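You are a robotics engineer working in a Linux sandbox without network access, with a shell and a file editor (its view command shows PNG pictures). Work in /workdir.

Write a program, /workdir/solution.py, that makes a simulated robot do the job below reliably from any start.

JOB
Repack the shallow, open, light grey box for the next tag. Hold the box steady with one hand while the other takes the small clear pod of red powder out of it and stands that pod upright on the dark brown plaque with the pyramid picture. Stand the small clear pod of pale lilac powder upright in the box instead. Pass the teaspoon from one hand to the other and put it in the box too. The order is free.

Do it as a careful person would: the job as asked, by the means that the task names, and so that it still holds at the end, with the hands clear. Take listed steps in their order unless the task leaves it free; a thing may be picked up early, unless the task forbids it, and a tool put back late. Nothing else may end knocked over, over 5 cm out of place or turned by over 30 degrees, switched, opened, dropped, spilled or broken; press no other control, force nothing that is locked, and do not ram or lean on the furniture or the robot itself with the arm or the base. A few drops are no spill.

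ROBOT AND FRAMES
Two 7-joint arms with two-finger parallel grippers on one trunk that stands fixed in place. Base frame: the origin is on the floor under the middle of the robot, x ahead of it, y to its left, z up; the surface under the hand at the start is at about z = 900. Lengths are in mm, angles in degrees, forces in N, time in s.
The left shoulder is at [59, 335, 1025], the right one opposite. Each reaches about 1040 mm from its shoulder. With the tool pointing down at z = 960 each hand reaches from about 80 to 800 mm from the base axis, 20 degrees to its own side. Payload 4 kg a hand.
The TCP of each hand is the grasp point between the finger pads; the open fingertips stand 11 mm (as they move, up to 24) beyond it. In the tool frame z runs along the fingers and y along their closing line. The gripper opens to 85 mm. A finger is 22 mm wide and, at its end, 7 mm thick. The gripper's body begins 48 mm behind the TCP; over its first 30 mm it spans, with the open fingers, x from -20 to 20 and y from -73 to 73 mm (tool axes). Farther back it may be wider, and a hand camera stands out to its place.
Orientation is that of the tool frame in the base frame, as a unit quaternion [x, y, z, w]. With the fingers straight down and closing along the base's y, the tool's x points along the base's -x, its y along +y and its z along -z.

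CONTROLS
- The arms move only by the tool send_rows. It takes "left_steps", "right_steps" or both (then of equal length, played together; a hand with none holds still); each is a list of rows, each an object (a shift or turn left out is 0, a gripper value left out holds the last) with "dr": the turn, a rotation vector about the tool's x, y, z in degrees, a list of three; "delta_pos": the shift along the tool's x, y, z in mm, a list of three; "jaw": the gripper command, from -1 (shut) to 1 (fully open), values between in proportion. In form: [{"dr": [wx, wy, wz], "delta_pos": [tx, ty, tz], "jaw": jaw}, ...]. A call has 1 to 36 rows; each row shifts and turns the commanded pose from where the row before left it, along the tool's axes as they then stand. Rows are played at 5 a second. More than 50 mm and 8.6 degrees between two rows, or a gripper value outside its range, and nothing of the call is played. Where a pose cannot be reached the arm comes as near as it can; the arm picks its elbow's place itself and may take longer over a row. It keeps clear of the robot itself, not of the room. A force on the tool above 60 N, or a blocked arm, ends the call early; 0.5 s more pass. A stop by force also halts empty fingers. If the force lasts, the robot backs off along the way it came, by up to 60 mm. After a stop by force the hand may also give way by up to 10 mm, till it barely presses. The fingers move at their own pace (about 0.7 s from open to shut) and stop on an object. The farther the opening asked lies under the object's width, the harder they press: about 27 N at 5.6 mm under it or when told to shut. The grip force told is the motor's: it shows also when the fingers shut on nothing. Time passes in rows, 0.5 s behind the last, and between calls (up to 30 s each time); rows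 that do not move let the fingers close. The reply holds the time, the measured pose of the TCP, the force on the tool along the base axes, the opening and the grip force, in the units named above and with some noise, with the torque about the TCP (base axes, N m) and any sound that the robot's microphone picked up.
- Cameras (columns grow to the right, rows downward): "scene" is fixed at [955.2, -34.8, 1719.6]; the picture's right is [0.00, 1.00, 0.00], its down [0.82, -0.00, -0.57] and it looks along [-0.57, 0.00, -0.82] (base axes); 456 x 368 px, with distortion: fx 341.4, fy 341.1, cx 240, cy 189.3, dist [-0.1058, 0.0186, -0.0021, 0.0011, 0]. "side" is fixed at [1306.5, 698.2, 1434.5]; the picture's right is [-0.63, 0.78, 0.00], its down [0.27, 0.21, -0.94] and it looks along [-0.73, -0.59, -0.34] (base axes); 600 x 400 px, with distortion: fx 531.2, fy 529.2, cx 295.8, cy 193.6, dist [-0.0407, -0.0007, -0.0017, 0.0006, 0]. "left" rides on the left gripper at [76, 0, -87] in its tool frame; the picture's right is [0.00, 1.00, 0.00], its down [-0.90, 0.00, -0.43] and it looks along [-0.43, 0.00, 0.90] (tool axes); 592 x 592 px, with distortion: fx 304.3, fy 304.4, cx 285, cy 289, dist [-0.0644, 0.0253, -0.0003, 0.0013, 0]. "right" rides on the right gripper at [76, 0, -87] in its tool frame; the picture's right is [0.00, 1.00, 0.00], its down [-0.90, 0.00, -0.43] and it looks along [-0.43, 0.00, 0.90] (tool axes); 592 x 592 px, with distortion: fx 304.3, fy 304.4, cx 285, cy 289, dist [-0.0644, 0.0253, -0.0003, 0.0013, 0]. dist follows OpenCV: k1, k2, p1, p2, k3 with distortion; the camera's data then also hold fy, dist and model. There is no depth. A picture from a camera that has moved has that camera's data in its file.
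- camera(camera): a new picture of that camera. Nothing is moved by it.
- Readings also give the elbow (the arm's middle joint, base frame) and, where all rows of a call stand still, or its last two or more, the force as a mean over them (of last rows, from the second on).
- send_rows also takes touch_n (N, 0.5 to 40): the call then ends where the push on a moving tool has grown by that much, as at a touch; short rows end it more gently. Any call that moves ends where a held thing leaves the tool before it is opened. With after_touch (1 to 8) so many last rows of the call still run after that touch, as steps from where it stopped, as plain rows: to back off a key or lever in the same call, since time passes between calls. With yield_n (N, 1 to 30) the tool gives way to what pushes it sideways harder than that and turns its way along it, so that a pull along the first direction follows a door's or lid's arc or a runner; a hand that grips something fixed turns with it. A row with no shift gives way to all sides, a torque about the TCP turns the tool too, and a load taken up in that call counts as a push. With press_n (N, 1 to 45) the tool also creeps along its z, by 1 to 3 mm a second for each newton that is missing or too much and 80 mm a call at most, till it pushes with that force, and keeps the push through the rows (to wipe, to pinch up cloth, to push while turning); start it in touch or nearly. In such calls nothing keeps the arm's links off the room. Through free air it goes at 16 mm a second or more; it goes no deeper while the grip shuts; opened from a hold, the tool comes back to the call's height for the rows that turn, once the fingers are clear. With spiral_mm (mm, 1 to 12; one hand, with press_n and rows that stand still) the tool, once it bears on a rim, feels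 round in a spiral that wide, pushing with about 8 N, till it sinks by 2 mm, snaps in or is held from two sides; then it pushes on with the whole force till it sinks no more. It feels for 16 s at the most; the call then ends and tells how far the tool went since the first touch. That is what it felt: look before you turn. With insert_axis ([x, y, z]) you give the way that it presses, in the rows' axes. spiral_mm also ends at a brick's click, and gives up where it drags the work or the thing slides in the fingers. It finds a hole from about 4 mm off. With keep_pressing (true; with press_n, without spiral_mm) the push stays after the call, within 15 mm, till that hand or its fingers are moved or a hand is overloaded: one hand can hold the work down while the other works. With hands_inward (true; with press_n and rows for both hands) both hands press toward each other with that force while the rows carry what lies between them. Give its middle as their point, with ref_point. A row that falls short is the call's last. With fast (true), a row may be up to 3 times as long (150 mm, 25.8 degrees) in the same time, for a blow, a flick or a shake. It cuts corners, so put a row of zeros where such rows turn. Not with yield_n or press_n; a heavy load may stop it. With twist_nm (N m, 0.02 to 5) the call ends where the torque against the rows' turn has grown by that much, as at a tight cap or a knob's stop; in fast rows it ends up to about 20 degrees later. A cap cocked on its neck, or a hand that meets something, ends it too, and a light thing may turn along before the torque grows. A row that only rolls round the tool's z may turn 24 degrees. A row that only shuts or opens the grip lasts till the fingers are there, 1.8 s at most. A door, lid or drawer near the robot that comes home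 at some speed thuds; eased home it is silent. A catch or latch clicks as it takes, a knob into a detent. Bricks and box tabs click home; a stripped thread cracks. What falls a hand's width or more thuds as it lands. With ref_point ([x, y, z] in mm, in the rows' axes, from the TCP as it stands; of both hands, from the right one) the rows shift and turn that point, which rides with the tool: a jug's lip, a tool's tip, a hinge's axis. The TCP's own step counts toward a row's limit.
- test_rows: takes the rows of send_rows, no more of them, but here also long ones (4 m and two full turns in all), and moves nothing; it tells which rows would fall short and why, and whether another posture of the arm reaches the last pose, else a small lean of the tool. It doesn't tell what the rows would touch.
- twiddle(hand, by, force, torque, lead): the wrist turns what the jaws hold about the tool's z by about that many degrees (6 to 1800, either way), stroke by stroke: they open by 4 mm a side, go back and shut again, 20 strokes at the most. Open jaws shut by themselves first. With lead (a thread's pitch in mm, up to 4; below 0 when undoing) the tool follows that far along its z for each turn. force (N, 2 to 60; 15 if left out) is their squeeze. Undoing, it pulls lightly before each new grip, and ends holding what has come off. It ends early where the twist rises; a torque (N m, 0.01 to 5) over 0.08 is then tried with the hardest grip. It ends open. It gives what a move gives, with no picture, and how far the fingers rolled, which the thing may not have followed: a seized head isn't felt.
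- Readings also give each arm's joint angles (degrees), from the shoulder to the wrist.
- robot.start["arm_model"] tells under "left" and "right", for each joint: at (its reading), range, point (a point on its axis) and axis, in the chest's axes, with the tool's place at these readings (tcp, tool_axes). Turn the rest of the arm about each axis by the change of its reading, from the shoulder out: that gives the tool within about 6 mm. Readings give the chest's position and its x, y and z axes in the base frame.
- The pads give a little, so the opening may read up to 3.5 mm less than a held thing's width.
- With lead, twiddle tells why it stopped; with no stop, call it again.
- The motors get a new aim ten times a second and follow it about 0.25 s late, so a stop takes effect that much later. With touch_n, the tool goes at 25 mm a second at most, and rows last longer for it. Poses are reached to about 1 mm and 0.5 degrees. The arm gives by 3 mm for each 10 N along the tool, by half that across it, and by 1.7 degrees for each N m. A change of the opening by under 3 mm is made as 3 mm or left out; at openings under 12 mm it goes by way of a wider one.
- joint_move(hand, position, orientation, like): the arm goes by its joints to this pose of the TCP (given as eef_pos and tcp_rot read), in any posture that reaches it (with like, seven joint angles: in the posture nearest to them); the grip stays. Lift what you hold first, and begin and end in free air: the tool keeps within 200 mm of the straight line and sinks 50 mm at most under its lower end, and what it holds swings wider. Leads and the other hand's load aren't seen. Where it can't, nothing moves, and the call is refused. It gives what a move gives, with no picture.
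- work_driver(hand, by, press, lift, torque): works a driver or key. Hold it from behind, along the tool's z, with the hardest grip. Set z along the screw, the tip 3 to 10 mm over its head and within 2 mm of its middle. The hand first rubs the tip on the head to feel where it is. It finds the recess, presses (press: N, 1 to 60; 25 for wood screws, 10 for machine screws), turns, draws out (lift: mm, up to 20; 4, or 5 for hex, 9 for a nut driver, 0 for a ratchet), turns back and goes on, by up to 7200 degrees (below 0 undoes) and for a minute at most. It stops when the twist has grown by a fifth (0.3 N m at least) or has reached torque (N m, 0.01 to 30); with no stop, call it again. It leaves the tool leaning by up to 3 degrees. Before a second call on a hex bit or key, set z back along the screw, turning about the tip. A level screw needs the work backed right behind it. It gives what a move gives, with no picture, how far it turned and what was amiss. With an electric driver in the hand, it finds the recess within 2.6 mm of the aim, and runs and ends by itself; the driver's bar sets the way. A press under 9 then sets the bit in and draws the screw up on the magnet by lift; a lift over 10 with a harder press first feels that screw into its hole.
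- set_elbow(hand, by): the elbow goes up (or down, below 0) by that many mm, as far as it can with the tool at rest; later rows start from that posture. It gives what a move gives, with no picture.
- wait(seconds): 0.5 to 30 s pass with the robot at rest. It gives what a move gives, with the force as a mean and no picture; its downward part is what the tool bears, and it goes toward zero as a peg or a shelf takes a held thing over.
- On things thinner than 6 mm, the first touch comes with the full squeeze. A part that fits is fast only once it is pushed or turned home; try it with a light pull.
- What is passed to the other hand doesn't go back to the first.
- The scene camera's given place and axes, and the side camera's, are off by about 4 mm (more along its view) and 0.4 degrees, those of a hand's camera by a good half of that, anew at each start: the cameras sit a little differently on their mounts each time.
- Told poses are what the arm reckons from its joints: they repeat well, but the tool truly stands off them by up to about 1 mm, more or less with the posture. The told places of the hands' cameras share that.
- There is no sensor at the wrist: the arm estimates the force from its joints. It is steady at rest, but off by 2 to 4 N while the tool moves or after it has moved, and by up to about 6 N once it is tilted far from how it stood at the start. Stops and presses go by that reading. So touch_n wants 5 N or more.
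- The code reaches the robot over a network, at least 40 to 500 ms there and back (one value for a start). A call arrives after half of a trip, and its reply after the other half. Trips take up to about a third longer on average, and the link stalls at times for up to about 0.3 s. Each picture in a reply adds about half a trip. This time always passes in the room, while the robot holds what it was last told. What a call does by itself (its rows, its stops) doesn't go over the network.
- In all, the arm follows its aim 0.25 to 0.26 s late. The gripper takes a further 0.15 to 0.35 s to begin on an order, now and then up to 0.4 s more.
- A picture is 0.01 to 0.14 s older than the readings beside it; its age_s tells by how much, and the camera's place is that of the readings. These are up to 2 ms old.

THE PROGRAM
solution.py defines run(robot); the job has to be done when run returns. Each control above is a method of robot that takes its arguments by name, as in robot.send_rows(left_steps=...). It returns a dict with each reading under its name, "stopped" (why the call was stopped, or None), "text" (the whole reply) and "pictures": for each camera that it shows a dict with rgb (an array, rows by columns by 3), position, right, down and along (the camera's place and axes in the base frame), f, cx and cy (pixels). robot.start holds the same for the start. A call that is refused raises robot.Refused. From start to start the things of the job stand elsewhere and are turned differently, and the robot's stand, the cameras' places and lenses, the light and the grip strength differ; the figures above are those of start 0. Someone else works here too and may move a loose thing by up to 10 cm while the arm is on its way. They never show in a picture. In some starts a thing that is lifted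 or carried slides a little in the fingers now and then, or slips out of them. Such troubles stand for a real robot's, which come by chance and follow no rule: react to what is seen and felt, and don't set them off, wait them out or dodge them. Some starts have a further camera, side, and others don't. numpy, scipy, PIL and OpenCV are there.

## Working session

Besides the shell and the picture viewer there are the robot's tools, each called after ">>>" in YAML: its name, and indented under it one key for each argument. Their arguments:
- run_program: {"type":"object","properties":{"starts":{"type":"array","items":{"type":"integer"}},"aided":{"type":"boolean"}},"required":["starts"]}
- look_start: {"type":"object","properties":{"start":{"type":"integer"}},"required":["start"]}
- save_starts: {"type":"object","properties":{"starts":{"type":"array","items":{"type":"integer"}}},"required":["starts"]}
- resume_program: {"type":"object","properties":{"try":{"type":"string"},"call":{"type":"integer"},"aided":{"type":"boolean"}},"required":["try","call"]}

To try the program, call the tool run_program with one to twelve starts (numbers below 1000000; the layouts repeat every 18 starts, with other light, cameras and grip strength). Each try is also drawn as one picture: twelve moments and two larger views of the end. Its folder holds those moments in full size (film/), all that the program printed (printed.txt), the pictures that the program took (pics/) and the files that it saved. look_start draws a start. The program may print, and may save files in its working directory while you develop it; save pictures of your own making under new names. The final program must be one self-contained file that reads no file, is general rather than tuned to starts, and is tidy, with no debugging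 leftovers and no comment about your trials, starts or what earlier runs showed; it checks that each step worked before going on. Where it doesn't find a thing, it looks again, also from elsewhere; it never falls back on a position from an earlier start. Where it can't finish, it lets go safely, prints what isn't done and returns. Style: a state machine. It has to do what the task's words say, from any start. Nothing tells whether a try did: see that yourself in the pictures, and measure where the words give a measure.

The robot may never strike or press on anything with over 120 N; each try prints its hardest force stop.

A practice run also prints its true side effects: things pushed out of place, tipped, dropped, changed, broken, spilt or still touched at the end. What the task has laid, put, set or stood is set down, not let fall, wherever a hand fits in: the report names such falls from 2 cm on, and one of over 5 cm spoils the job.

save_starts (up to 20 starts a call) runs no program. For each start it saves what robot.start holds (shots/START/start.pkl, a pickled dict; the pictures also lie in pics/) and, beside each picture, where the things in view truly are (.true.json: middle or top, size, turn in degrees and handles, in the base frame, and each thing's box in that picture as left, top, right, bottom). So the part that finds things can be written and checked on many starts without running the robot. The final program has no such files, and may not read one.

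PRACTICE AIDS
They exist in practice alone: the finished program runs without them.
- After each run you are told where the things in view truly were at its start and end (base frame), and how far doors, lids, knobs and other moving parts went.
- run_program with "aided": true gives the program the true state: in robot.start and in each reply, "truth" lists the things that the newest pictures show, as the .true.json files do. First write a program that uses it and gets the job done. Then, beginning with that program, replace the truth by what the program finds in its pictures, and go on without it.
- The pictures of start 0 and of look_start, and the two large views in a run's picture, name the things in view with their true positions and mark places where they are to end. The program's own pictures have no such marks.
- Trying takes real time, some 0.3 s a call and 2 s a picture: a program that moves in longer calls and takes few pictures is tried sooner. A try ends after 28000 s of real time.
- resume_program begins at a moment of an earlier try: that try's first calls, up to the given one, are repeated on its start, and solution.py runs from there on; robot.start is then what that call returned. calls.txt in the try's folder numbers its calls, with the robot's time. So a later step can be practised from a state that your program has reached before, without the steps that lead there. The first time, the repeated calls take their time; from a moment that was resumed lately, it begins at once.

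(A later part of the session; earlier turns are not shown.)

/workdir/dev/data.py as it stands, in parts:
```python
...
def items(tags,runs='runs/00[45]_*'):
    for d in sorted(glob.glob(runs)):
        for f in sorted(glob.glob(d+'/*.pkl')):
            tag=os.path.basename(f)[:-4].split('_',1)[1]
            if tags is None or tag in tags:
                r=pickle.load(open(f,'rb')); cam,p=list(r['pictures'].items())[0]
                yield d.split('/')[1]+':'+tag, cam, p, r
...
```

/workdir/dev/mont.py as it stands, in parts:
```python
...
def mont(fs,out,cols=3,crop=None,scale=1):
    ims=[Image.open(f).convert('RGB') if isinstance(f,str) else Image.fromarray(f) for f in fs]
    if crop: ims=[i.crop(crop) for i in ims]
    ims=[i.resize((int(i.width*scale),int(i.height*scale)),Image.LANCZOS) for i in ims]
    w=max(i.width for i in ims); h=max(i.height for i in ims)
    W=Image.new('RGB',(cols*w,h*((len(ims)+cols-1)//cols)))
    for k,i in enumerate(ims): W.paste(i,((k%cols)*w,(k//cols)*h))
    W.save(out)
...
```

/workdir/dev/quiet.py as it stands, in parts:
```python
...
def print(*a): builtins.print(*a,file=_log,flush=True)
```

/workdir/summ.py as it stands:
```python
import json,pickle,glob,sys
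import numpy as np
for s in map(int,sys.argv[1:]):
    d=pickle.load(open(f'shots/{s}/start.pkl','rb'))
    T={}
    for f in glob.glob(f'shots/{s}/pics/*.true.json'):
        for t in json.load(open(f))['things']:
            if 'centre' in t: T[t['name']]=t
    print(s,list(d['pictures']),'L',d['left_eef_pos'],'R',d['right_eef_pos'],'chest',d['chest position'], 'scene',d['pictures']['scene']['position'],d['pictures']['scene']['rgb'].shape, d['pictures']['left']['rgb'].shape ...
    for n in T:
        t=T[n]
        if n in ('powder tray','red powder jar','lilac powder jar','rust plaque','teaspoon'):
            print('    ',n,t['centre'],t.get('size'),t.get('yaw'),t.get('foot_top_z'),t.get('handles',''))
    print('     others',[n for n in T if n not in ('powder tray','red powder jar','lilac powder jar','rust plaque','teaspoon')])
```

View /workdir/pics/m.png

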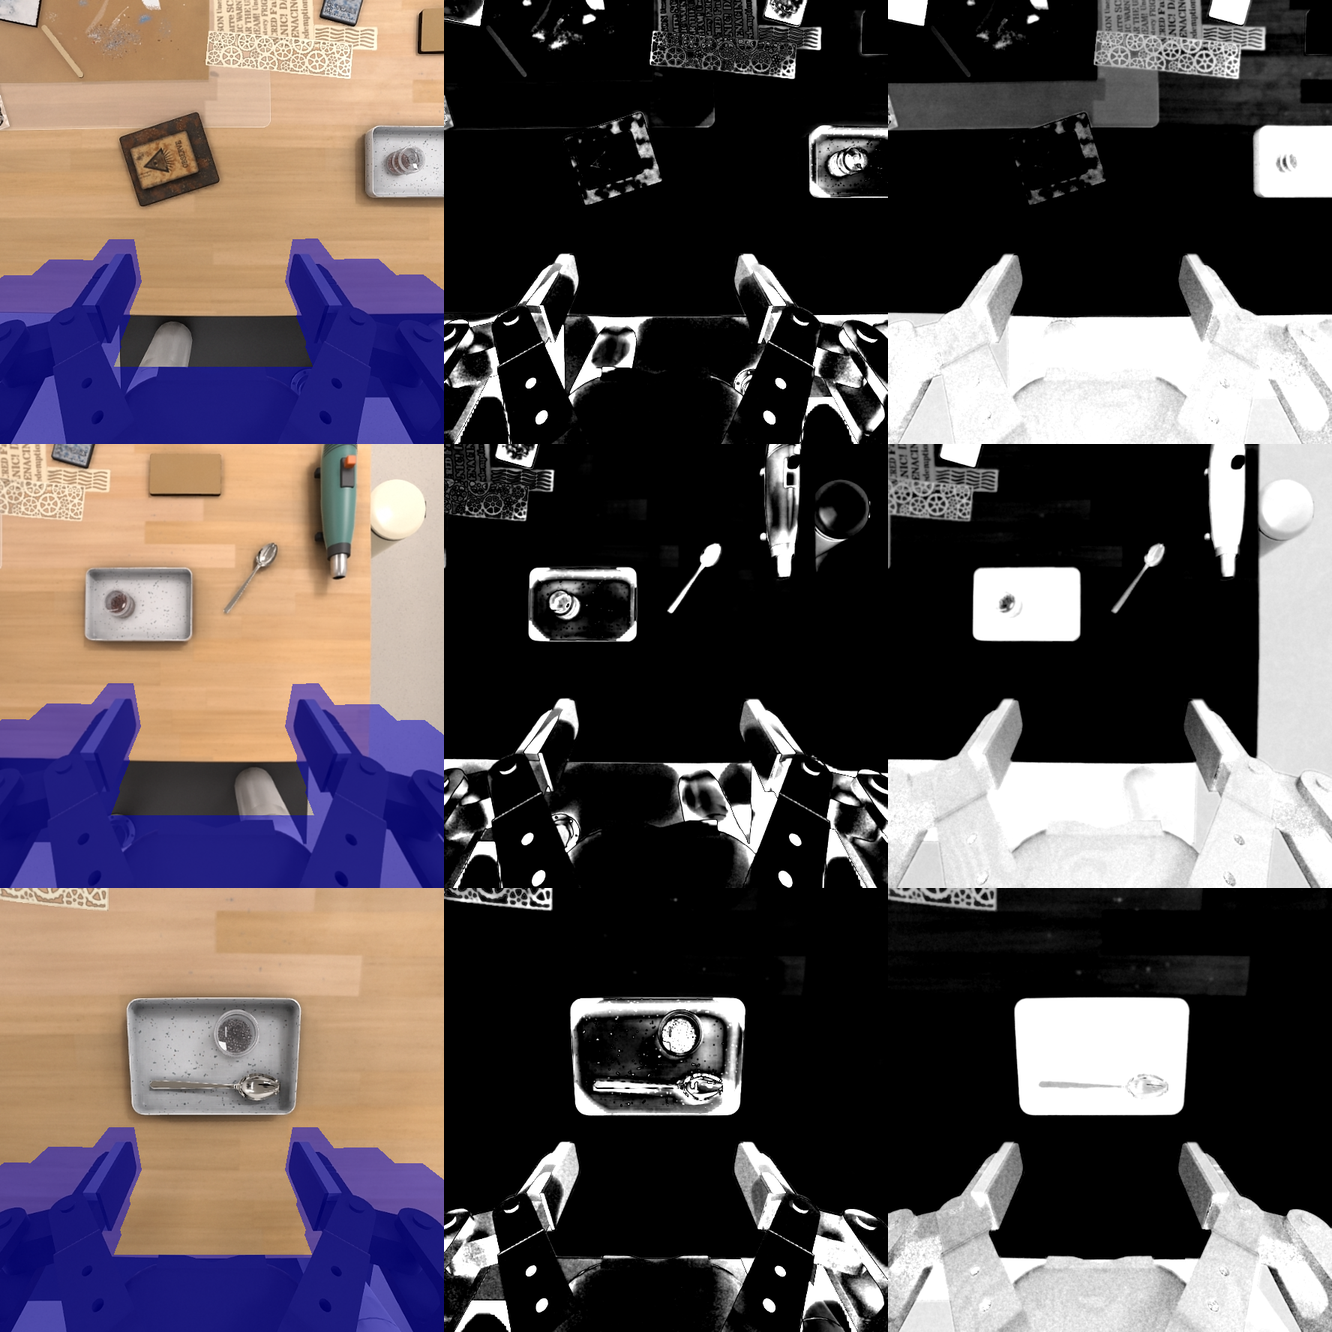

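View /workdir/pics/m2.png

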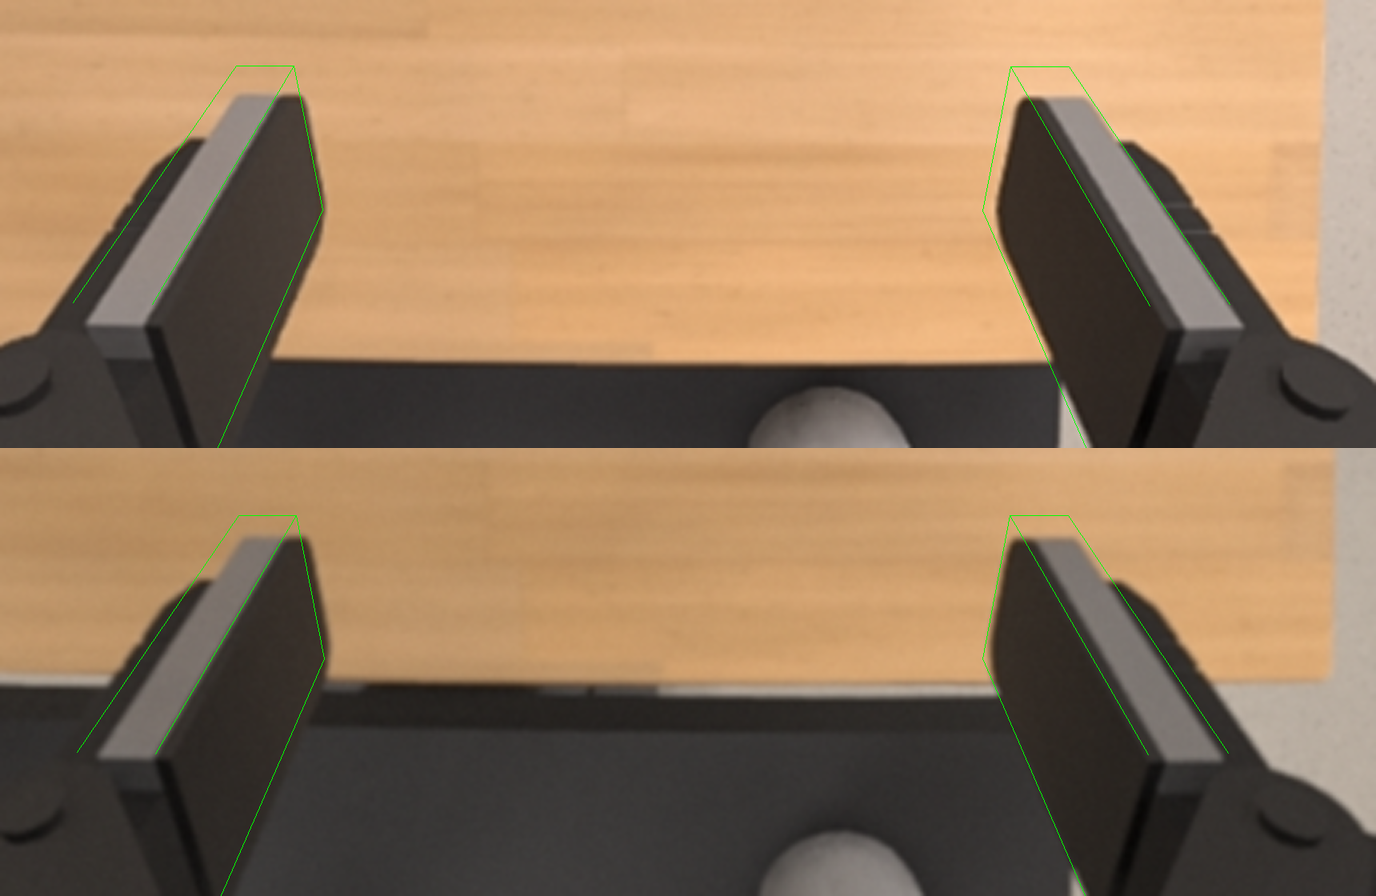

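```bash
cd /workdir && ls -R dev src && cat src/vision.py
```

```text
dev:
base.py
cam.py
data.py
e1.py
e2.py
e3.py
ev.py
mont.py
quiet.py

src:
vision.py
import math
from collections import namedtuple

import cv2
import numpy as np
from scipy.spatial.transform import Rotation

TABLE = 900.0
UP = np.array([0.0, 0.0, 1.0])
CAMERA_AT = np.array([76.0, 0.0, -87.0])


def heading(degrees):
    return np.array([math.cos(math.radians(degrees)), math.sin(math.radians(degrees)), 0.0])


def bearing(vector):
    return math.degrees(math.atan2(vector[1], vector[0]))


def nearest_angle(angle, to, period=360.0):
    return angle + period * round((to - angle) / period)


def apart(a, b):
    return math.hypot(a[0] - b[0], a[1] - b[1])


def turned(yaw):
    return np.column_stack([heading(yaw), heading(yaw + 90), UP])


def fingertip(gap):
    """How far the fingertips stand beyond the TCP at an opening; they swing on an arc."""
    return math.sqrt(57.15 ** 2 - (gap / 2 - 5) ** 2) - 32.1


# ---------------------------------------------------------------- seeing

class View:
    """A picture with its camera, as colour channels measured against the table's wood."""

    def __init__(self, shot, tool=None):
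        self.shot = shot
        self.eye = np.array(shot["position"], float)
        self.axes = np.array([shot["right"], shot["down"], shot["along"]], np.float32).T
        rgb = cv2.GaussianBlur(np.asarray(shot["rgb"], np.float32), (0, 0), 0.6) + 4
        red, green, blue = np.log(rgb).transpose(2, 0, 1)
        colour = np.dstack([red - blue, (red + blue) / 2 - green, np.log(rgb.mean(2))])
        self.hidden = self._own_gripper(*tool) if tool else np.zeros(rgb.shape[:2], bool)
        warm, self.purple, light = (colour - self._wood(colour)).transpose(2, 0, 1)
        self.warm, self.light = warm, light
        grey = np.clip(-warm / 0.36 - 0.25, 0, 1)
        self.channels = {
            "grey": grey,
            "pale": grey * np.clip(light / 0.3 + 2.7, 0, 1),
            "dark": np.clip(-light / 0.6 - 0.5, 0, 1),
            "dim": np.clip(-light / 0.5 - 0.15, 0, 1),
        }
        tint = np.clip(-warm / 0.25 - 0.2, 0, 1)
        odd = np.maximum(self._against_ground(-warm) / 0.2, np.abs(self._against_ground(light)) / 0.3)
        self.channels["metal"] = tint * np.clip(odd - 0.2, 0, 1)
        self.blurred = {}

    def _wood(self, colour):
        grid = np.mgrid[150:1000:8, -600:600:8, TABLE:TABLE + 1].reshape(3, -1).T
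        seen = np.stack([self._read(np.where(self.hidden, np.nan, c), grid[:, None])[:, 0]
                         for c in colour.transpose(2, 0, 1)], 1)
        seen = seen[np.isfinite(seen).all(1) & (seen[:, 2] > 4.0)]
        if len(seen) < 20:
            seen = colour.reshape(-1, 3)
        return np.median(seen[seen[:, 0] >= np.percentile(seen[:, 0], 80) - 0.17], 0)

    def _against_ground(self, channel):
        span = 65.0 * self.shot["f"] / max(self.eye[2] - TABLE, 100.0)
        small = np.clip(channel[::3, ::3] * 80 + 160, 0, 255).astype(np.uint8)
        ground = cv2.medianBlur(small, int(span / 6) * 2 + 3).astype(np.float32)
        return channel - cv2.resize((ground - 160) / 80, channel.shape[::-1])

    def _own_gripper(self, position, axes, gap):
        """The pixels that the camera's own hand may cover."""
        mask = np.zeros(self.shot["rgb"].shape[:2], np.uint8)
        inner, tip = gap / 2 - 1.5, fingertip(gap) + 3
        blocks = [(-14, 14, inner, inner + 13, -20, tip), (-17, 17, inner, inner + 30, -45, -8),
                  (-20, 20, inner, 78, -70, -22), (-40, 40, -45, 45, -90, -66)]
        for side in (1, -1):
            for x0, x1, y0, y1, z0, z1 in blocks:
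                corners = [(x, side * y, z) for x in (x0, x1) for y in (y0, y1) for z in (z0, z1)]
                pixels = np.stack(self.project(position + np.array(corners) @ axes.T), 1)
                cv2.fillConvexPoly(mask, cv2.convexHull(pixels.round().astype(np.int32)), 1)
        return mask > 0

    def project(self, points):
        shot = self.shot
        local = (points - self.eye).astype(np.float32) @ self.axes
        depth = np.maximum(local[..., 2], 1e-3)
        x, y = local[..., 0] / depth, local[..., 1] / depth
        k1, k2, p1, p2, k3 = (float(k) for k in shot.get("dist", [0] * 5))
        r = np.minimum(x * x + y * y, 2.0)
        gain = 1 + r * (k1 + r * (k2 + r * k3))
        u = shot["cx"] + shot["f"] * (x * gain + 2 * p1 * x * y + p2 * (r + 2 * x * x))
        v = shot["cy"] + shot.get("fy", shot["f"]) * (y * gain + p1 * (r + 2 * y * y) + 2 * p2 * x * y)
        return np.clip(u, -2000, 3000), np.clip(v, -2000, 3000)

    def _read(self, image, points):
        u, v = self.project(points)
        return cv2.remap(image.astype(np.float32, copy=False), u.astype(np.float32), v.astype(np.float32),
                         cv2.INTER_LINEAR, borderMode=cv2.BORDER_CONSTANT, borderValue=math.nan)

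    def read(self, name, points, blur=0.0):
        """A channel at a 2-D array of points, blurred by so many mm; NaN where they are not seen."""
        if (name, blur) not in self.blurred:
            image = self.channels[name]
            if blur:
                image = cv2.GaussianBlur(image, (0, 0), blur * self.shot["f"] / (self.eye[2] - TABLE + 30))
            self.blurred[name, blur] = np.where(self.hidden, np.nan, image).astype(np.float32)
        return self._read(self.blurred[name, blur], points)


Probe = namedtuple("Probe", "weight channel inside outside")
Found = namedtuple("Found", "at yaw score seen")


def outline(length, width, corner, count):
    """Points round a rounded rectangle, evenly spaced, and their outward normals."""
    angle = (np.arange(360) + 0.5) * math.pi / 180
    normal = np.column_stack([np.cos(angle), np.sin(angle)])
    ring = np.sign(normal) * [length / 2 - corner, width / 2 - corner] + corner * normal
    ring, normal = np.vstack([ring, ring[:1]]), np.vstack([normal, normal[:1]])
    way = np.append(0, np.cumsum(np.linalg.norm(np.diff(ring, axis=0), axis=1)))
    marks = (np.arange(count) + 0.5) * way[-1] / count
    return [np.column_stack([np.interp(marks, way, a[:, 0]), np.interp(marks, way, a[:, 1]), np.zeros(count)])
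            for a in (ring, normal)]


def silhouette(weight, channel, ring, eye, low, high, offsets, taper=0.0):
    """A probe across the edge that an upright body between two heights shows to the camera."""
    points, normals = ring
    slant = ((eye - points) * normals).sum(1) / max(eye[2] - high, 30.0)
    edge = points + high * UP + normals * np.maximum(slant * (high - low) - taper, 0)[:, None]
    reach = normals * np.resize(offsets, len(points))[:, None]
    return Probe(weight, channel, edge - reach, edge + reach)


def patch(length, width, z, count, middle=(0, 0)):
    turn = np.arange(count) * 2.39996
    radius = np.sqrt((np.arange(count) + 0.5) / count) / 2
    return np.column_stack([middle[0] + length * radius * np.cos(turn),
                            middle[1] + width * radius * np.sin(turn), np.full(count, float(z))])


class Box:
    """The light grey box; its x runs along its length."""
    LENGTH, WIDTH, HEIGHT, FLOOR = 170.0, 115.0, 22.0, 4.0
    step, yaw_step, period, enough = 8.0, 10.0, 180.0, 0.62
    RIM = outline(LENGTH, WIDTH, 12, 151)

    @classmethod
    def probes(cls, eye):
        return [silhouette(0.8, "pale", cls.RIM, eye, 0, cls.HEIGHT, [1.5, 4, 8], taper=4),
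                Probe(0.2, "pale", patch(150, 95, cls.FLOOR, 30), None)]


class Plaque:
    """The dark plaque with its raised picture."""
    TOP = 14.0
    step, yaw_step, period, enough = 8.0, 10.0, 180.0, 0.6
    RIM, FRAME = outline(140, 123, 5, 121), outline(122, 100, 5, 40)[0] + 7 * UP
    PICTURE = outline(78, 56, 10, 40)[0] + TOP * UP

    @classmethod
    def probes(cls, eye):
        return [silhouette(0.65, "dark", cls.RIM, eye, 0, 7, [1.5, 4, 8]),
                Probe(0.35, "dark", cls.FRAME, cls.PICTURE)]


class Pod:
    """A clear pod standing upright: a grey lid ring over a disc of powder."""
    WIDTH, HEIGHT = 43.0, 31.0
    step, yaw_step, period, enough = 3.0, 360.0, 360.0, 0.5
    LID, POWDER = outline(WIDTH, WIDTH, WIDTH / 2, 46), outline(35, 35, 17.5, 46)
    CORE = patch(22, 22, 10, 40)

    @classmethod
    def probes(cls, eye):
        return [silhouette(0.5, "dim", cls.POWDER, eye, 2, 12, [2, 4, 6]),
                silhouette(0.5, "grey", cls.LID, eye, 0, cls.HEIGHT, [1, 2, 3], taper=1),
                Probe(0.3, "dim", cls.CORE, None)]


class Spoon:
    """The teaspoon lying bowl up; its x points from the handle to the bowl."""
    step, yaw_step, period, enough = 4.0, 6.0, 360.0, 0.45
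    ALONG = [-68, -50, -40, -20, 0, 10, 20]
    RISE = [2, 1.5, 2.5, 6.5, 10.5, 12, 12]
    HALF_WIDTH = [4, 4.2, 4, 3.3, 2.5, 2.2, 2.2]

    @classmethod
    def build(cls):
        along = np.linspace(-64, 16, 46)
        side = np.resize([1, -1], len(along))
        half = np.interp(along, cls.ALONG, cls.HALF_WIDTH)
        rise = np.interp(along, cls.ALONG, cls.RISE)
        handle = Probe(0.55, "metal", np.column_stack([along, side * half * 0.4, rise]),
                       np.column_stack([along, side * (half + np.resize([2, 4, 7], len(along))), rise]))
        turn = np.radians(np.linspace(-150, 150, 46))
        normal = np.column_stack([np.cos(turn), np.sin(turn), 0 * turn])
        rim = [46, 0, 8.5] + normal * [23, 14, 0] - 3 * normal[:, :1] * UP
        reach = normal * np.resize([2, 4, 7], len(turn))[:, None]
        bowl = Probe(0.38, "metal", rim - reach, rim + reach)
        ends = np.array([[2.0, 0, 0], [4, 0, 0], [7, 0, 0]])
        end = Probe(0.07, "metal", [-68, 0, 2] + ends, [-68, 0, 2] - ends)
        return [handle, bowl, end]

    @classmethod
    def probes(cls, eye):
        return cls.build()


def match(view, thing, places, yaw, blur=0.0, thin=1):
    """How well the thing fits at each place, and how much of it could be seen there."""
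    turn = turned(yaw)
    total, weights, seen = 0.0, 0.0, 0.0
    probes = thing.probes((view.eye - places.mean(0)) @ turn)
    for weight, channel, inside, outside in probes:
        value = view.read(channel, places[:, None] + inside[::thin] @ turn.T, blur)
        if outside is not None:
            value = value - view.read(channel, places[:, None] + outside[::thin] @ turn.T, blur)
        valid = np.isfinite(value)
        total = total + weight * np.where(valid, value, 0).mean(1)
        seen = seen + weight * valid.mean(1)
        weights += weight
    seen = seen / weights
    return total / (0.1 + 0.9 * seen), seen


def refine(view, thing, at, yaw):
    step, turn = thing.step / 2, thing.yaw_step / 2 * (thing.yaw_step < 360)
    while step > 0.2:
        places = at + np.mgrid[-2:3, -2:3, 0:1].reshape(3, -1).T * step
        tries = [(angle, *match(view, thing, places, angle)) for angle in sorted({yaw - turn, yaw, yaw + turn})]
        yaw, scores, seen = max(tries, key=lambda t: t[1].max())
        best = scores.argmax()
        at, step, turn = places[best], step * 0.6, turn * 0.6
    return Found(at, yaw, float(scores[best]), float(seen[best]))


def candidates(view, thing, middle, reach, yaws=None, count=5):
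    """The best fits of the thing within reach (x, y) of a place, best first."""
    rx, ry = np.broadcast_to(reach, 2)
    places = np.mgrid[-rx:rx + 0.1:thing.step, -ry:ry + 0.1:thing.step, 0:1].reshape(3, -1).T + middle
    yaws = np.arange(0, thing.period, thing.yaw_step) if yaws is None else np.asarray(yaws)
    tiles = np.unique(np.floor(places[:, :2] / (40 * thing.step)), axis=0, return_inverse=True)[1].ravel()
    scores = np.zeros((len(yaws), len(places)))
    for tile in np.unique(tiles):
        for row, yaw in enumerate(yaws):
            scores[row, tiles == tile] = match(view, thing, places[tiles == tile], yaw, thing.step / 2, 5)[0]
    best, found = scores.max(0), []
    while len(found) < count and best.max() > thing.enough / 4:
        i = best.argmax()
        found.append(refine(view, thing, places[i], float(yaws[scores[:, i].argmax()])))
        best[np.linalg.norm(places - places[i], axis=1) < 4 * thing.step] = 0
    return sorted(found, key=lambda f: -f.score)
```

```bash
cd /workdir && cat dev/base.py dev/e3.py dev/quiet.py dev/data.py dev/ev.py dev/mont.py
```

```text
import numpy as np, cv2, pickle, math
from scipy.spatial.transform import Rotation as Rot

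def frame(azimuth, tilt=0.0):
    """camera side towards azimuth; tilt>0 swings the fingers towards the camera side"""
    a=math.radians(azimuth); t=math.radians(tilt)
    u=np.array([math.cos(a),math.sin(a),0.]); d=np.array([0,0,-1.])
    z=d*math.cos(t)+u*math.sin(t); x=u*math.cos(t)-d*math.sin(t)
    return np.column_stack([x,np.cross(z,x),z])
CAM=np.array([76.,0,-87]); LOOK=np.array([-.4313,0,.9022])
class Rob:
    def __init__(s,robot):
        s.r=robot; s.last=robot.start; s.n=0
    def pose(s,h):
        return np.array(s.last[h+'_eef_pos'],float), Rot.from_quat(s.last[h+'_tcp_rot']).as_matrix()
    def rows(s,h,way,step=45,deg=8,jaw=None):
        p,R=s.pose(h); out=[]
        for q,Q in way:
            q=np.array(q,float)
            w=Rot.from_matrix(R.T@Q).as_rotvec()
            n=max(1,math.ceil(np.linalg.norm(q-p)/step),math.ceil(np.degrees(np.linalg.norm(w))/deg))
            d=(q-p)/n
            for k in range(n):
                row={'delta_pos':(R.T@d).tolist(),'dr':np.degrees(w/n).tolist()}
                if jaw is not None: row['jaw']=jaw
                out.append(row); R=R@Rot.from_rotvec(w/n).as_matrix()
            p=q
        return out
    def send(s,h,rows,**kw):
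        for i in range(0,len(rows),36):
            s.last=s.r.send_rows(**{h+'_steps':rows[i:i+36]},**kw)
            if s.last['stopped']: print('STOP',s.last['stopped']); break
        return s.last
    def go(s,h,p,R,step=45,deg=8,jaw=None,**kw):
        r=s.send(h,s.rows(h,[(p,R)],step,deg,jaw),**kw)
        q,Q=s.pose(h)
        print('go',h,np.round(p,1),'err',np.round(q-p,1),round(np.degrees(Rot.from_matrix(Q.T@R).magnitude()),1),'j',r[h+'_joint angles'],'elb',r[h+'_elbow'],'F',r[h+'_force'],'gap',r[h+'_finger_gap'],r[h+'_gripper_force'],'t',r['time'],list(r.get('pictures',{})))
        return r
    def roll(s,h,a):
        n=math.ceil(abs(a)/20)
        return s.send(h,[{'dr':[0,0,a/n]}]*n)
    def jaw(s,h,mm,n=1):
        r=s.send(h,[{'jaw':mm/42.5-1}]*n); print('jaw',h,mm,r[h+'_finger_gap'],r[h+'_gripper_force'],r[h+'_force'],r['time']); return r
    def aim(s,h,target,dist,az,tilt,**kw):
        R=frame(az,tilt); c=np.array(target,float)-R@LOOK*dist
        return s.go(h,c-R@CAM,R,**kw)
    def shot(s,c,tag):
        r=s.r.camera(camera=c); s.last={**s.last,**r}
        pickle.dump({k:v for k,v in s.last.items()},open(f'{s.n:02d}_{tag}.pkl','wb')); s.n+=1
        return r
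def truth(r,name):
    T=r['truth']
    if isinstance(T,dict): T=T.get('things',T)
    for t in T:
        if t['name']==name and 'centre' in t: return t
def tip(gap): return math.sqrt(57.15**2-(gap/2-5)**2)-32.1
def head(a): return np.array([math.cos(math.radians(a)),math.sin(math.radians(a)),0])
def swing(b,h,p,az0,t0,az,t,**kw):
    p0,_=b.pose(h); n=max(1,math.ceil(max(abs(az-az0),abs(t-t0))/20))
    way=[(p0+(np.array(p)-p0)*k/n,frame(az0+(az-az0)*k/n,t0+(t-t0)*k/n)) for k in range(1,n+1)]
    b.send(h,b.rows(h,way,jaw=kw.get('jaw'))); return b.go(h,p,frame(az,t))
def show(b,*names,cam='scene'):
    r=b.shot(cam,'x')
    for n in names: print('   T',truth(r,n))
def run(robot):
    b=Rob(robot); known={}
    names=('powder tray','red powder jar','lilac powder jar','rust plaque','teaspoon')
    def upd(r,tag):
        for n in names:
            t=truth(r,n)
            if t:
                o=known.get(n)
                if o is None or np.abs(np.array(o['centre'])-t['centre']).max()>1.5 or o['tilt']!=t['tilt']: print('   T',tag,n,t['centre'],t['yaw'],t['tilt'])
                known[n]=t
    def look(c,tag):
        r=b.shot(c,tag); upd(r,tag)
    def C(n): return np.array(known[n]['centre'])
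    def J(mm): return mm/42.5-1
    def off(R,p,dist):   # TCP so that p is seen 12 deg above the picture's middle
        v=Rot.from_rotvec(R[:,1]*math.radians(12)).apply(R@LOOK); return np.array(p)-v*dist-R@CAM
    upd(robot.start,'start')
    if 'lilac powder jar' not in known: known['lilac powder jar']={'centre':C('powder tray')+[365,152,3],'tilt':0}
    q=Rot.from_matrix(frame(0,25)).as_quat().tolist()
    b.last=robot.joint_move(hand='left',position=[330,230,1170],orientation=q,like=[15,-10,0,105,0,60,0])
    b.last=robot.joint_move(hand='right',position=[330,-230,1170],orientation=q,like=[-15,-10,0,105,0,60,0])
    look('left','survey'); look('right','survey'); look('scene','survey')
    R=frame(0,15); b.go('left',off(R,C('rust plaque'),240),R); look('left','plaque')
    b.go('left',[400,300,1100],frame(0,15))
    b.go('right',off(R,C('powder tray'),240),R); look('right','tray')
    R=frame(0,30); tray=C('powder tray'); P=np.array([tray[0]-15,tray[1]-84.5,907+24.5*.866+5.5])
    b.go('right',P+[0,0,50],R,jaw=J(30)); look('right','prehold')
    tray=C('powder tray'); P=np.array([tray[0]-15,tray[1]-84.5,907+24.5*.866+5.5])
    b.go('right',P+[0,0,30],R)
    b.go('right',P,R,touch_n=6); b.jaw('right',0); look('right','hold')
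    R=frame(-90,25)
    def pod(c,z): return np.array([c[0],c[1],z+22])+R[:,2]*(12-22.6)
    swing(b,'left',pod(C('red powder jar'),904)+[0,0,70],0,15,-90,25,jaw=J(64)); look('left','red')
    G=pod(C('red powder jar'),904); b.go('left',G+[0,0,40],R)
    b.go('left',G,R,touch_n=6); look('left','redat'); b.jaw('left',0)
    b.go('left',G+[0,0,30],R,step=15); look('left','redup')
    D=pod(C('rust plaque'),914)
    b.go('left',D+[0,0,20],R,step=25); look('left','redover')
    r=b.go('left',D-[0,0,6],R,step=2,touch_n=5)
    b.jaw('left',70); p,_=b.pose('left'); b.go('left',p+[0,0,90],R); look('left','reddone')
    b.jaw('right',30); b.go('right',P+[0,0,80],frame(0,30)); b.go('right',[400,-350,1100],frame(0,0))
    R=frame(-20,42)
    swing(b,'left',[650,120,1100],-90,25,-20,42,jaw=1); look('left','lilfar')
    b.go('left',pod(C('lilac powder jar'),900)+[0,0,70],R); look('left','lil')
    G=pod(C('lilac powder jar'),900); b.go('left',G+[0,0,40],R)
    b.go('left',G,R,touch_n=6); look('left','lilat'); b.jaw('left',0)
    b.go('left',G+[0,0,32],R,step=15); look('left','lilup')
    D=pod(C('powder tray')+[22,-20,0],904)
    b.go('left',D+[0,0,28],R,step=25); look('left','lilover')
    r=b.go('left',D-[0,0,6],R,step=2,touch_n=5)
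    b.jaw('left',60); p,_=b.pose('left'); b.go('left',p+[0,0,90],R); look('left','lildone')
    swing(b,'left',[420,200,1100],-20,42,90,-20,jaw=J(30))
    az=known['teaspoon']['yaw']; R=frame(az,0)
    swing(b,'right',off(R,C('teaspoon'),220),0,0,az,0,jaw=J(85)); look('right','sp')
    def G_():
        G=C('teaspoon')+head(known['teaspoon']['yaw'])*6; G[2]=902+24.8; return G
    az=known['teaspoon']['yaw']; R=frame(az,0)
    b.go('right',G_()+[0,0,50],R,jaw=J(26)); look('right','spover')
    az=known['teaspoon']['yaw']; R=frame(az,0); G=G_()
    b.go('right',G+[0,0,40],R)
    b.go('right',G,R,touch_n=6); look('right','spat'); b.jaw('right',0)
    b.go('right',G+[0,0,40],R,step=15); look('right','spup')
    tray=C('powder tray'); H=np.array([tray[0]-130,-60,970.])
    swing(b,'right',H,az,0,-90,0); look('right','sppass')
    R=frame(90,-34); S=H+[0,52,0]; S[2]=H[2]-26.8+1.5
    G=S+R[:,2]*(12-24.8)
    b.go('left',G-R[:,2]*60,R); look('left','pass')
    b.go('left',G,R,step=10,touch_n=6)
    b.jaw('left',0); 
    b.jaw('right',30); b.go('right',H+[0,-20,60],frame(-90,0),jaw=1); look('right','passed'); b.go('right',[400,-350,1100],frame(-90,0))
    R=frame(90,-25); tray=C('powder tray'); D=np.array([tray[0]-27,tray[1]+48,904+24.8*.906+4.6])
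    b.go('left',D+[0,0,35],R,step=25); look('left','spin')
    b.go('left',D-[0,0,4],R,step=2,touch_n=5)
    b.jaw('left',24); p,_=b.pose('left'); b.go('left',p+[0,0,100],R)
    R=frame(0,15); swing(b,'left',off(R,C('powder tray'),240),90,-25,0,15,jaw=1); look('left','end')
import builtins
_log=open('log.txt','w')
def print(*a): builtins.print(*a,file=_log,flush=True)
import glob,pickle,os,re
import numpy as np
def items(tags,runs='runs/00[45]_*'):
    for d in sorted(glob.glob(runs)):
        for f in sorted(glob.glob(d+'/*.pkl')):
            tag=os.path.basename(f)[:-4].split('_',1)[1]
            if tags is None or tag in tags:
                r=pickle.load(open(f,'rb')); cam,p=list(r['pictures'].items())[0]
                yield d.split('/')[1]+':'+tag, cam, p, r
def truth(r,name):
    for t in r.get('truth',[]):
        if t['name']==name and 'centre' in t: return t
import sys,time; sys.path[:0]=['dev','src']
from data import *; from vision import *
def view(cam,p,r):
    tool=None
    if cam in('left','right'): tool=(np.array(r[cam+'_eef_pos']),Rotation.from_quat(r[cam+'_tcp_rot']).as_matrix(),r[cam+'_finger_gap'])
    return View(p,tool)
K={'box':(Box,'powder tray',0),'plaque':(Plaque,'rust plaque',90),'red':(Pod,'red powder jar',0),'lilac':(Pod,'lilac powder jar',0),'spoon':(Spoon,'teaspoon',0)}
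def ev(kind,tags,reach=110,runs='runs/00[45]_*',verbose=False):
    thing,name,dy=K[kind]
    for tag in tags:
        E=[];t0=time.time()
        for n,cam,p,r in items([tag],runs):
            t=truth(r,name)
            if not t: continue
            v=view(cam,p,r); at=np.array(t['centre'][:2]+[t['foot_top_z'][0]],float)
            if kind=='spoon': at[2]=t['centre'][2]-7
            F=candidates(v,thing,at+[1.3,2.1,0],reach)
            good=[f for f in F if apart(f.at,at)<15]; bad=[f for f in F if apart(f.at,at)>=15]
            if not good: print('  MISS',n,[(f.at.round(),round(f.score,2)) for f in F[:2]]); continue
            f=good[0]; e=f.at-at; ey=nearest_angle(f.yaw-t['yaw']-dy,0,thing.period) if thing is not Pod else 0
            E.append([e[0],e[1],ey,f.score,f.seen,bad[0].score if bad else 0])
            if verbose: print('  ',n,np.round(E[-1],2))
        E=np.array(E)
        if len(E): print(f'{kind:6s} {tag:8s} n={len(E)} mean',E[:,:3].mean(0).round(1),'sd',E[:,:3].std(0).round(1),'max',np.abs(E[:,:3]).max(0).round(1),f'score {E[:,3].min():.2f}..{E[:,3].max():.2f} seen {E[:,4].min():.2f} rival {E[:,5].max():.2f}  {(time.time()-t0)/len(E):.1f}s')
if __name__=='__main__':
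    a=sys.argv[1]
    if 'b' in a: ev('box',['survey'],300); ev('box',['tray','prehold','hold','red','redat','lilover','lildone','spin','end'])
    if 'q' in a: ev('plaque',['survey'],300); ev('plaque',['plaque','redover','reddone'])
    if 'p' in a: ev('red',['survey','tray','red','redat','redup','redover','reddone']); ev('lilac',['survey','lilfar','lil','lilat','lilup','lilover','lildone','end'])
    if 's' in a: ev('spoon',['survey'],200); ev('spoon',['sp','spover','spat','spup','end'])
import sys
from PIL import Image
def mont(fs,out,cols=3,crop=None,scale=1):
    ims=[Image.open(f).convert('RGB') if isinstance(f,str) else Image.fromarray(f) for f in fs]
    if crop: ims=[i.crop(crop) for i in ims]
    ims=[i.resize((int(i.width*scale),int(i.height*scale)),Image.LANCZOS) for i in ims]
    w=max(i.width for i in ims); h=max(i.height for i in ims)
    W=Image.new('RGB',(cols*w,h*((len(ims)+cols-1)//cols)))
    for k,i in enumerate(ims): W.paste(i,((k%cols)*w,(k//cols)*h))
    W.save(out)
if __name__=='__main__':
    mont(sys.argv[4:],sys.argv[1],int(sys.argv[2]),scale=float(sys.argv[3]))
```

```bash
cd /workdir && ls runs | tr '\n' ' '; ls runs/005_start27; python3 summ.py 2>/dev/null | head -30; nproc
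```

```text
002_start6 003_start6 004_start18 004_start19 004_start20 004_start21 004_start22 004_start23 005_start25 005_start26 005_start27 005_start28 005_start29 005_start30 005_start31 005_start32 00_survey.pkl
01_survey.pkl
02_survey.pkl
03_plaque.pkl
04_tray.pkl
05_prehold.pkl
06_hold.pkl
07_red.pkl
08_redat.pkl
09_redup.pkl
10_redover.pkl
11_reddone.pkl
12_lilfar.pkl
13_lil.pkl
14_lilat.pkl
15_lilup.pkl
16_lilover.pkl
17_lildone.pkl
18_sp.pkl
19_spover.pkl
20_spat.pkl
21_spup.pkl
22_sppass.pkl
23_pass.pkl
24_passed.pkl
25_spin.pkl
26_end.pkl
calls.txt
film
film.png
log.txt
pics
printed.txt
solution.py
2
```

View /workdir/start0/pics/000_scene.png

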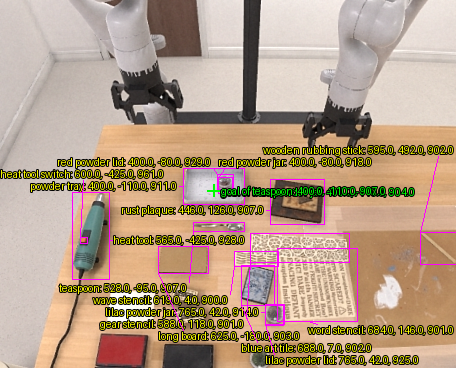

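```bash
cd /workdir && python3 - <<'E'
import sys; sys.path[:0]=['dev']
from data import *; from mont import mont
L=[p['rgb'] for n,c,p,r in items(None,'runs/005_start27') if c!='scene']
print([n.split(':')[1] for n,c,p,r in items(None,'runs/005_start27') if c!='scene'])
mont(L,'pics/all27.png',7,scale=0.42)
E
```

```text
['survey', 'survey', 'plaque', 'tray', 'prehold', 'hold', 'red', 'redat', 'redup', 'redover', 'reddone', 'lilfar', 'lil', 'lilat', 'lilup', 'lilover', 'lildone', 'sp', 'spover', 'spat', 'spup', 'sppass', 'pass', 'passed', 'spin', 'end']
```

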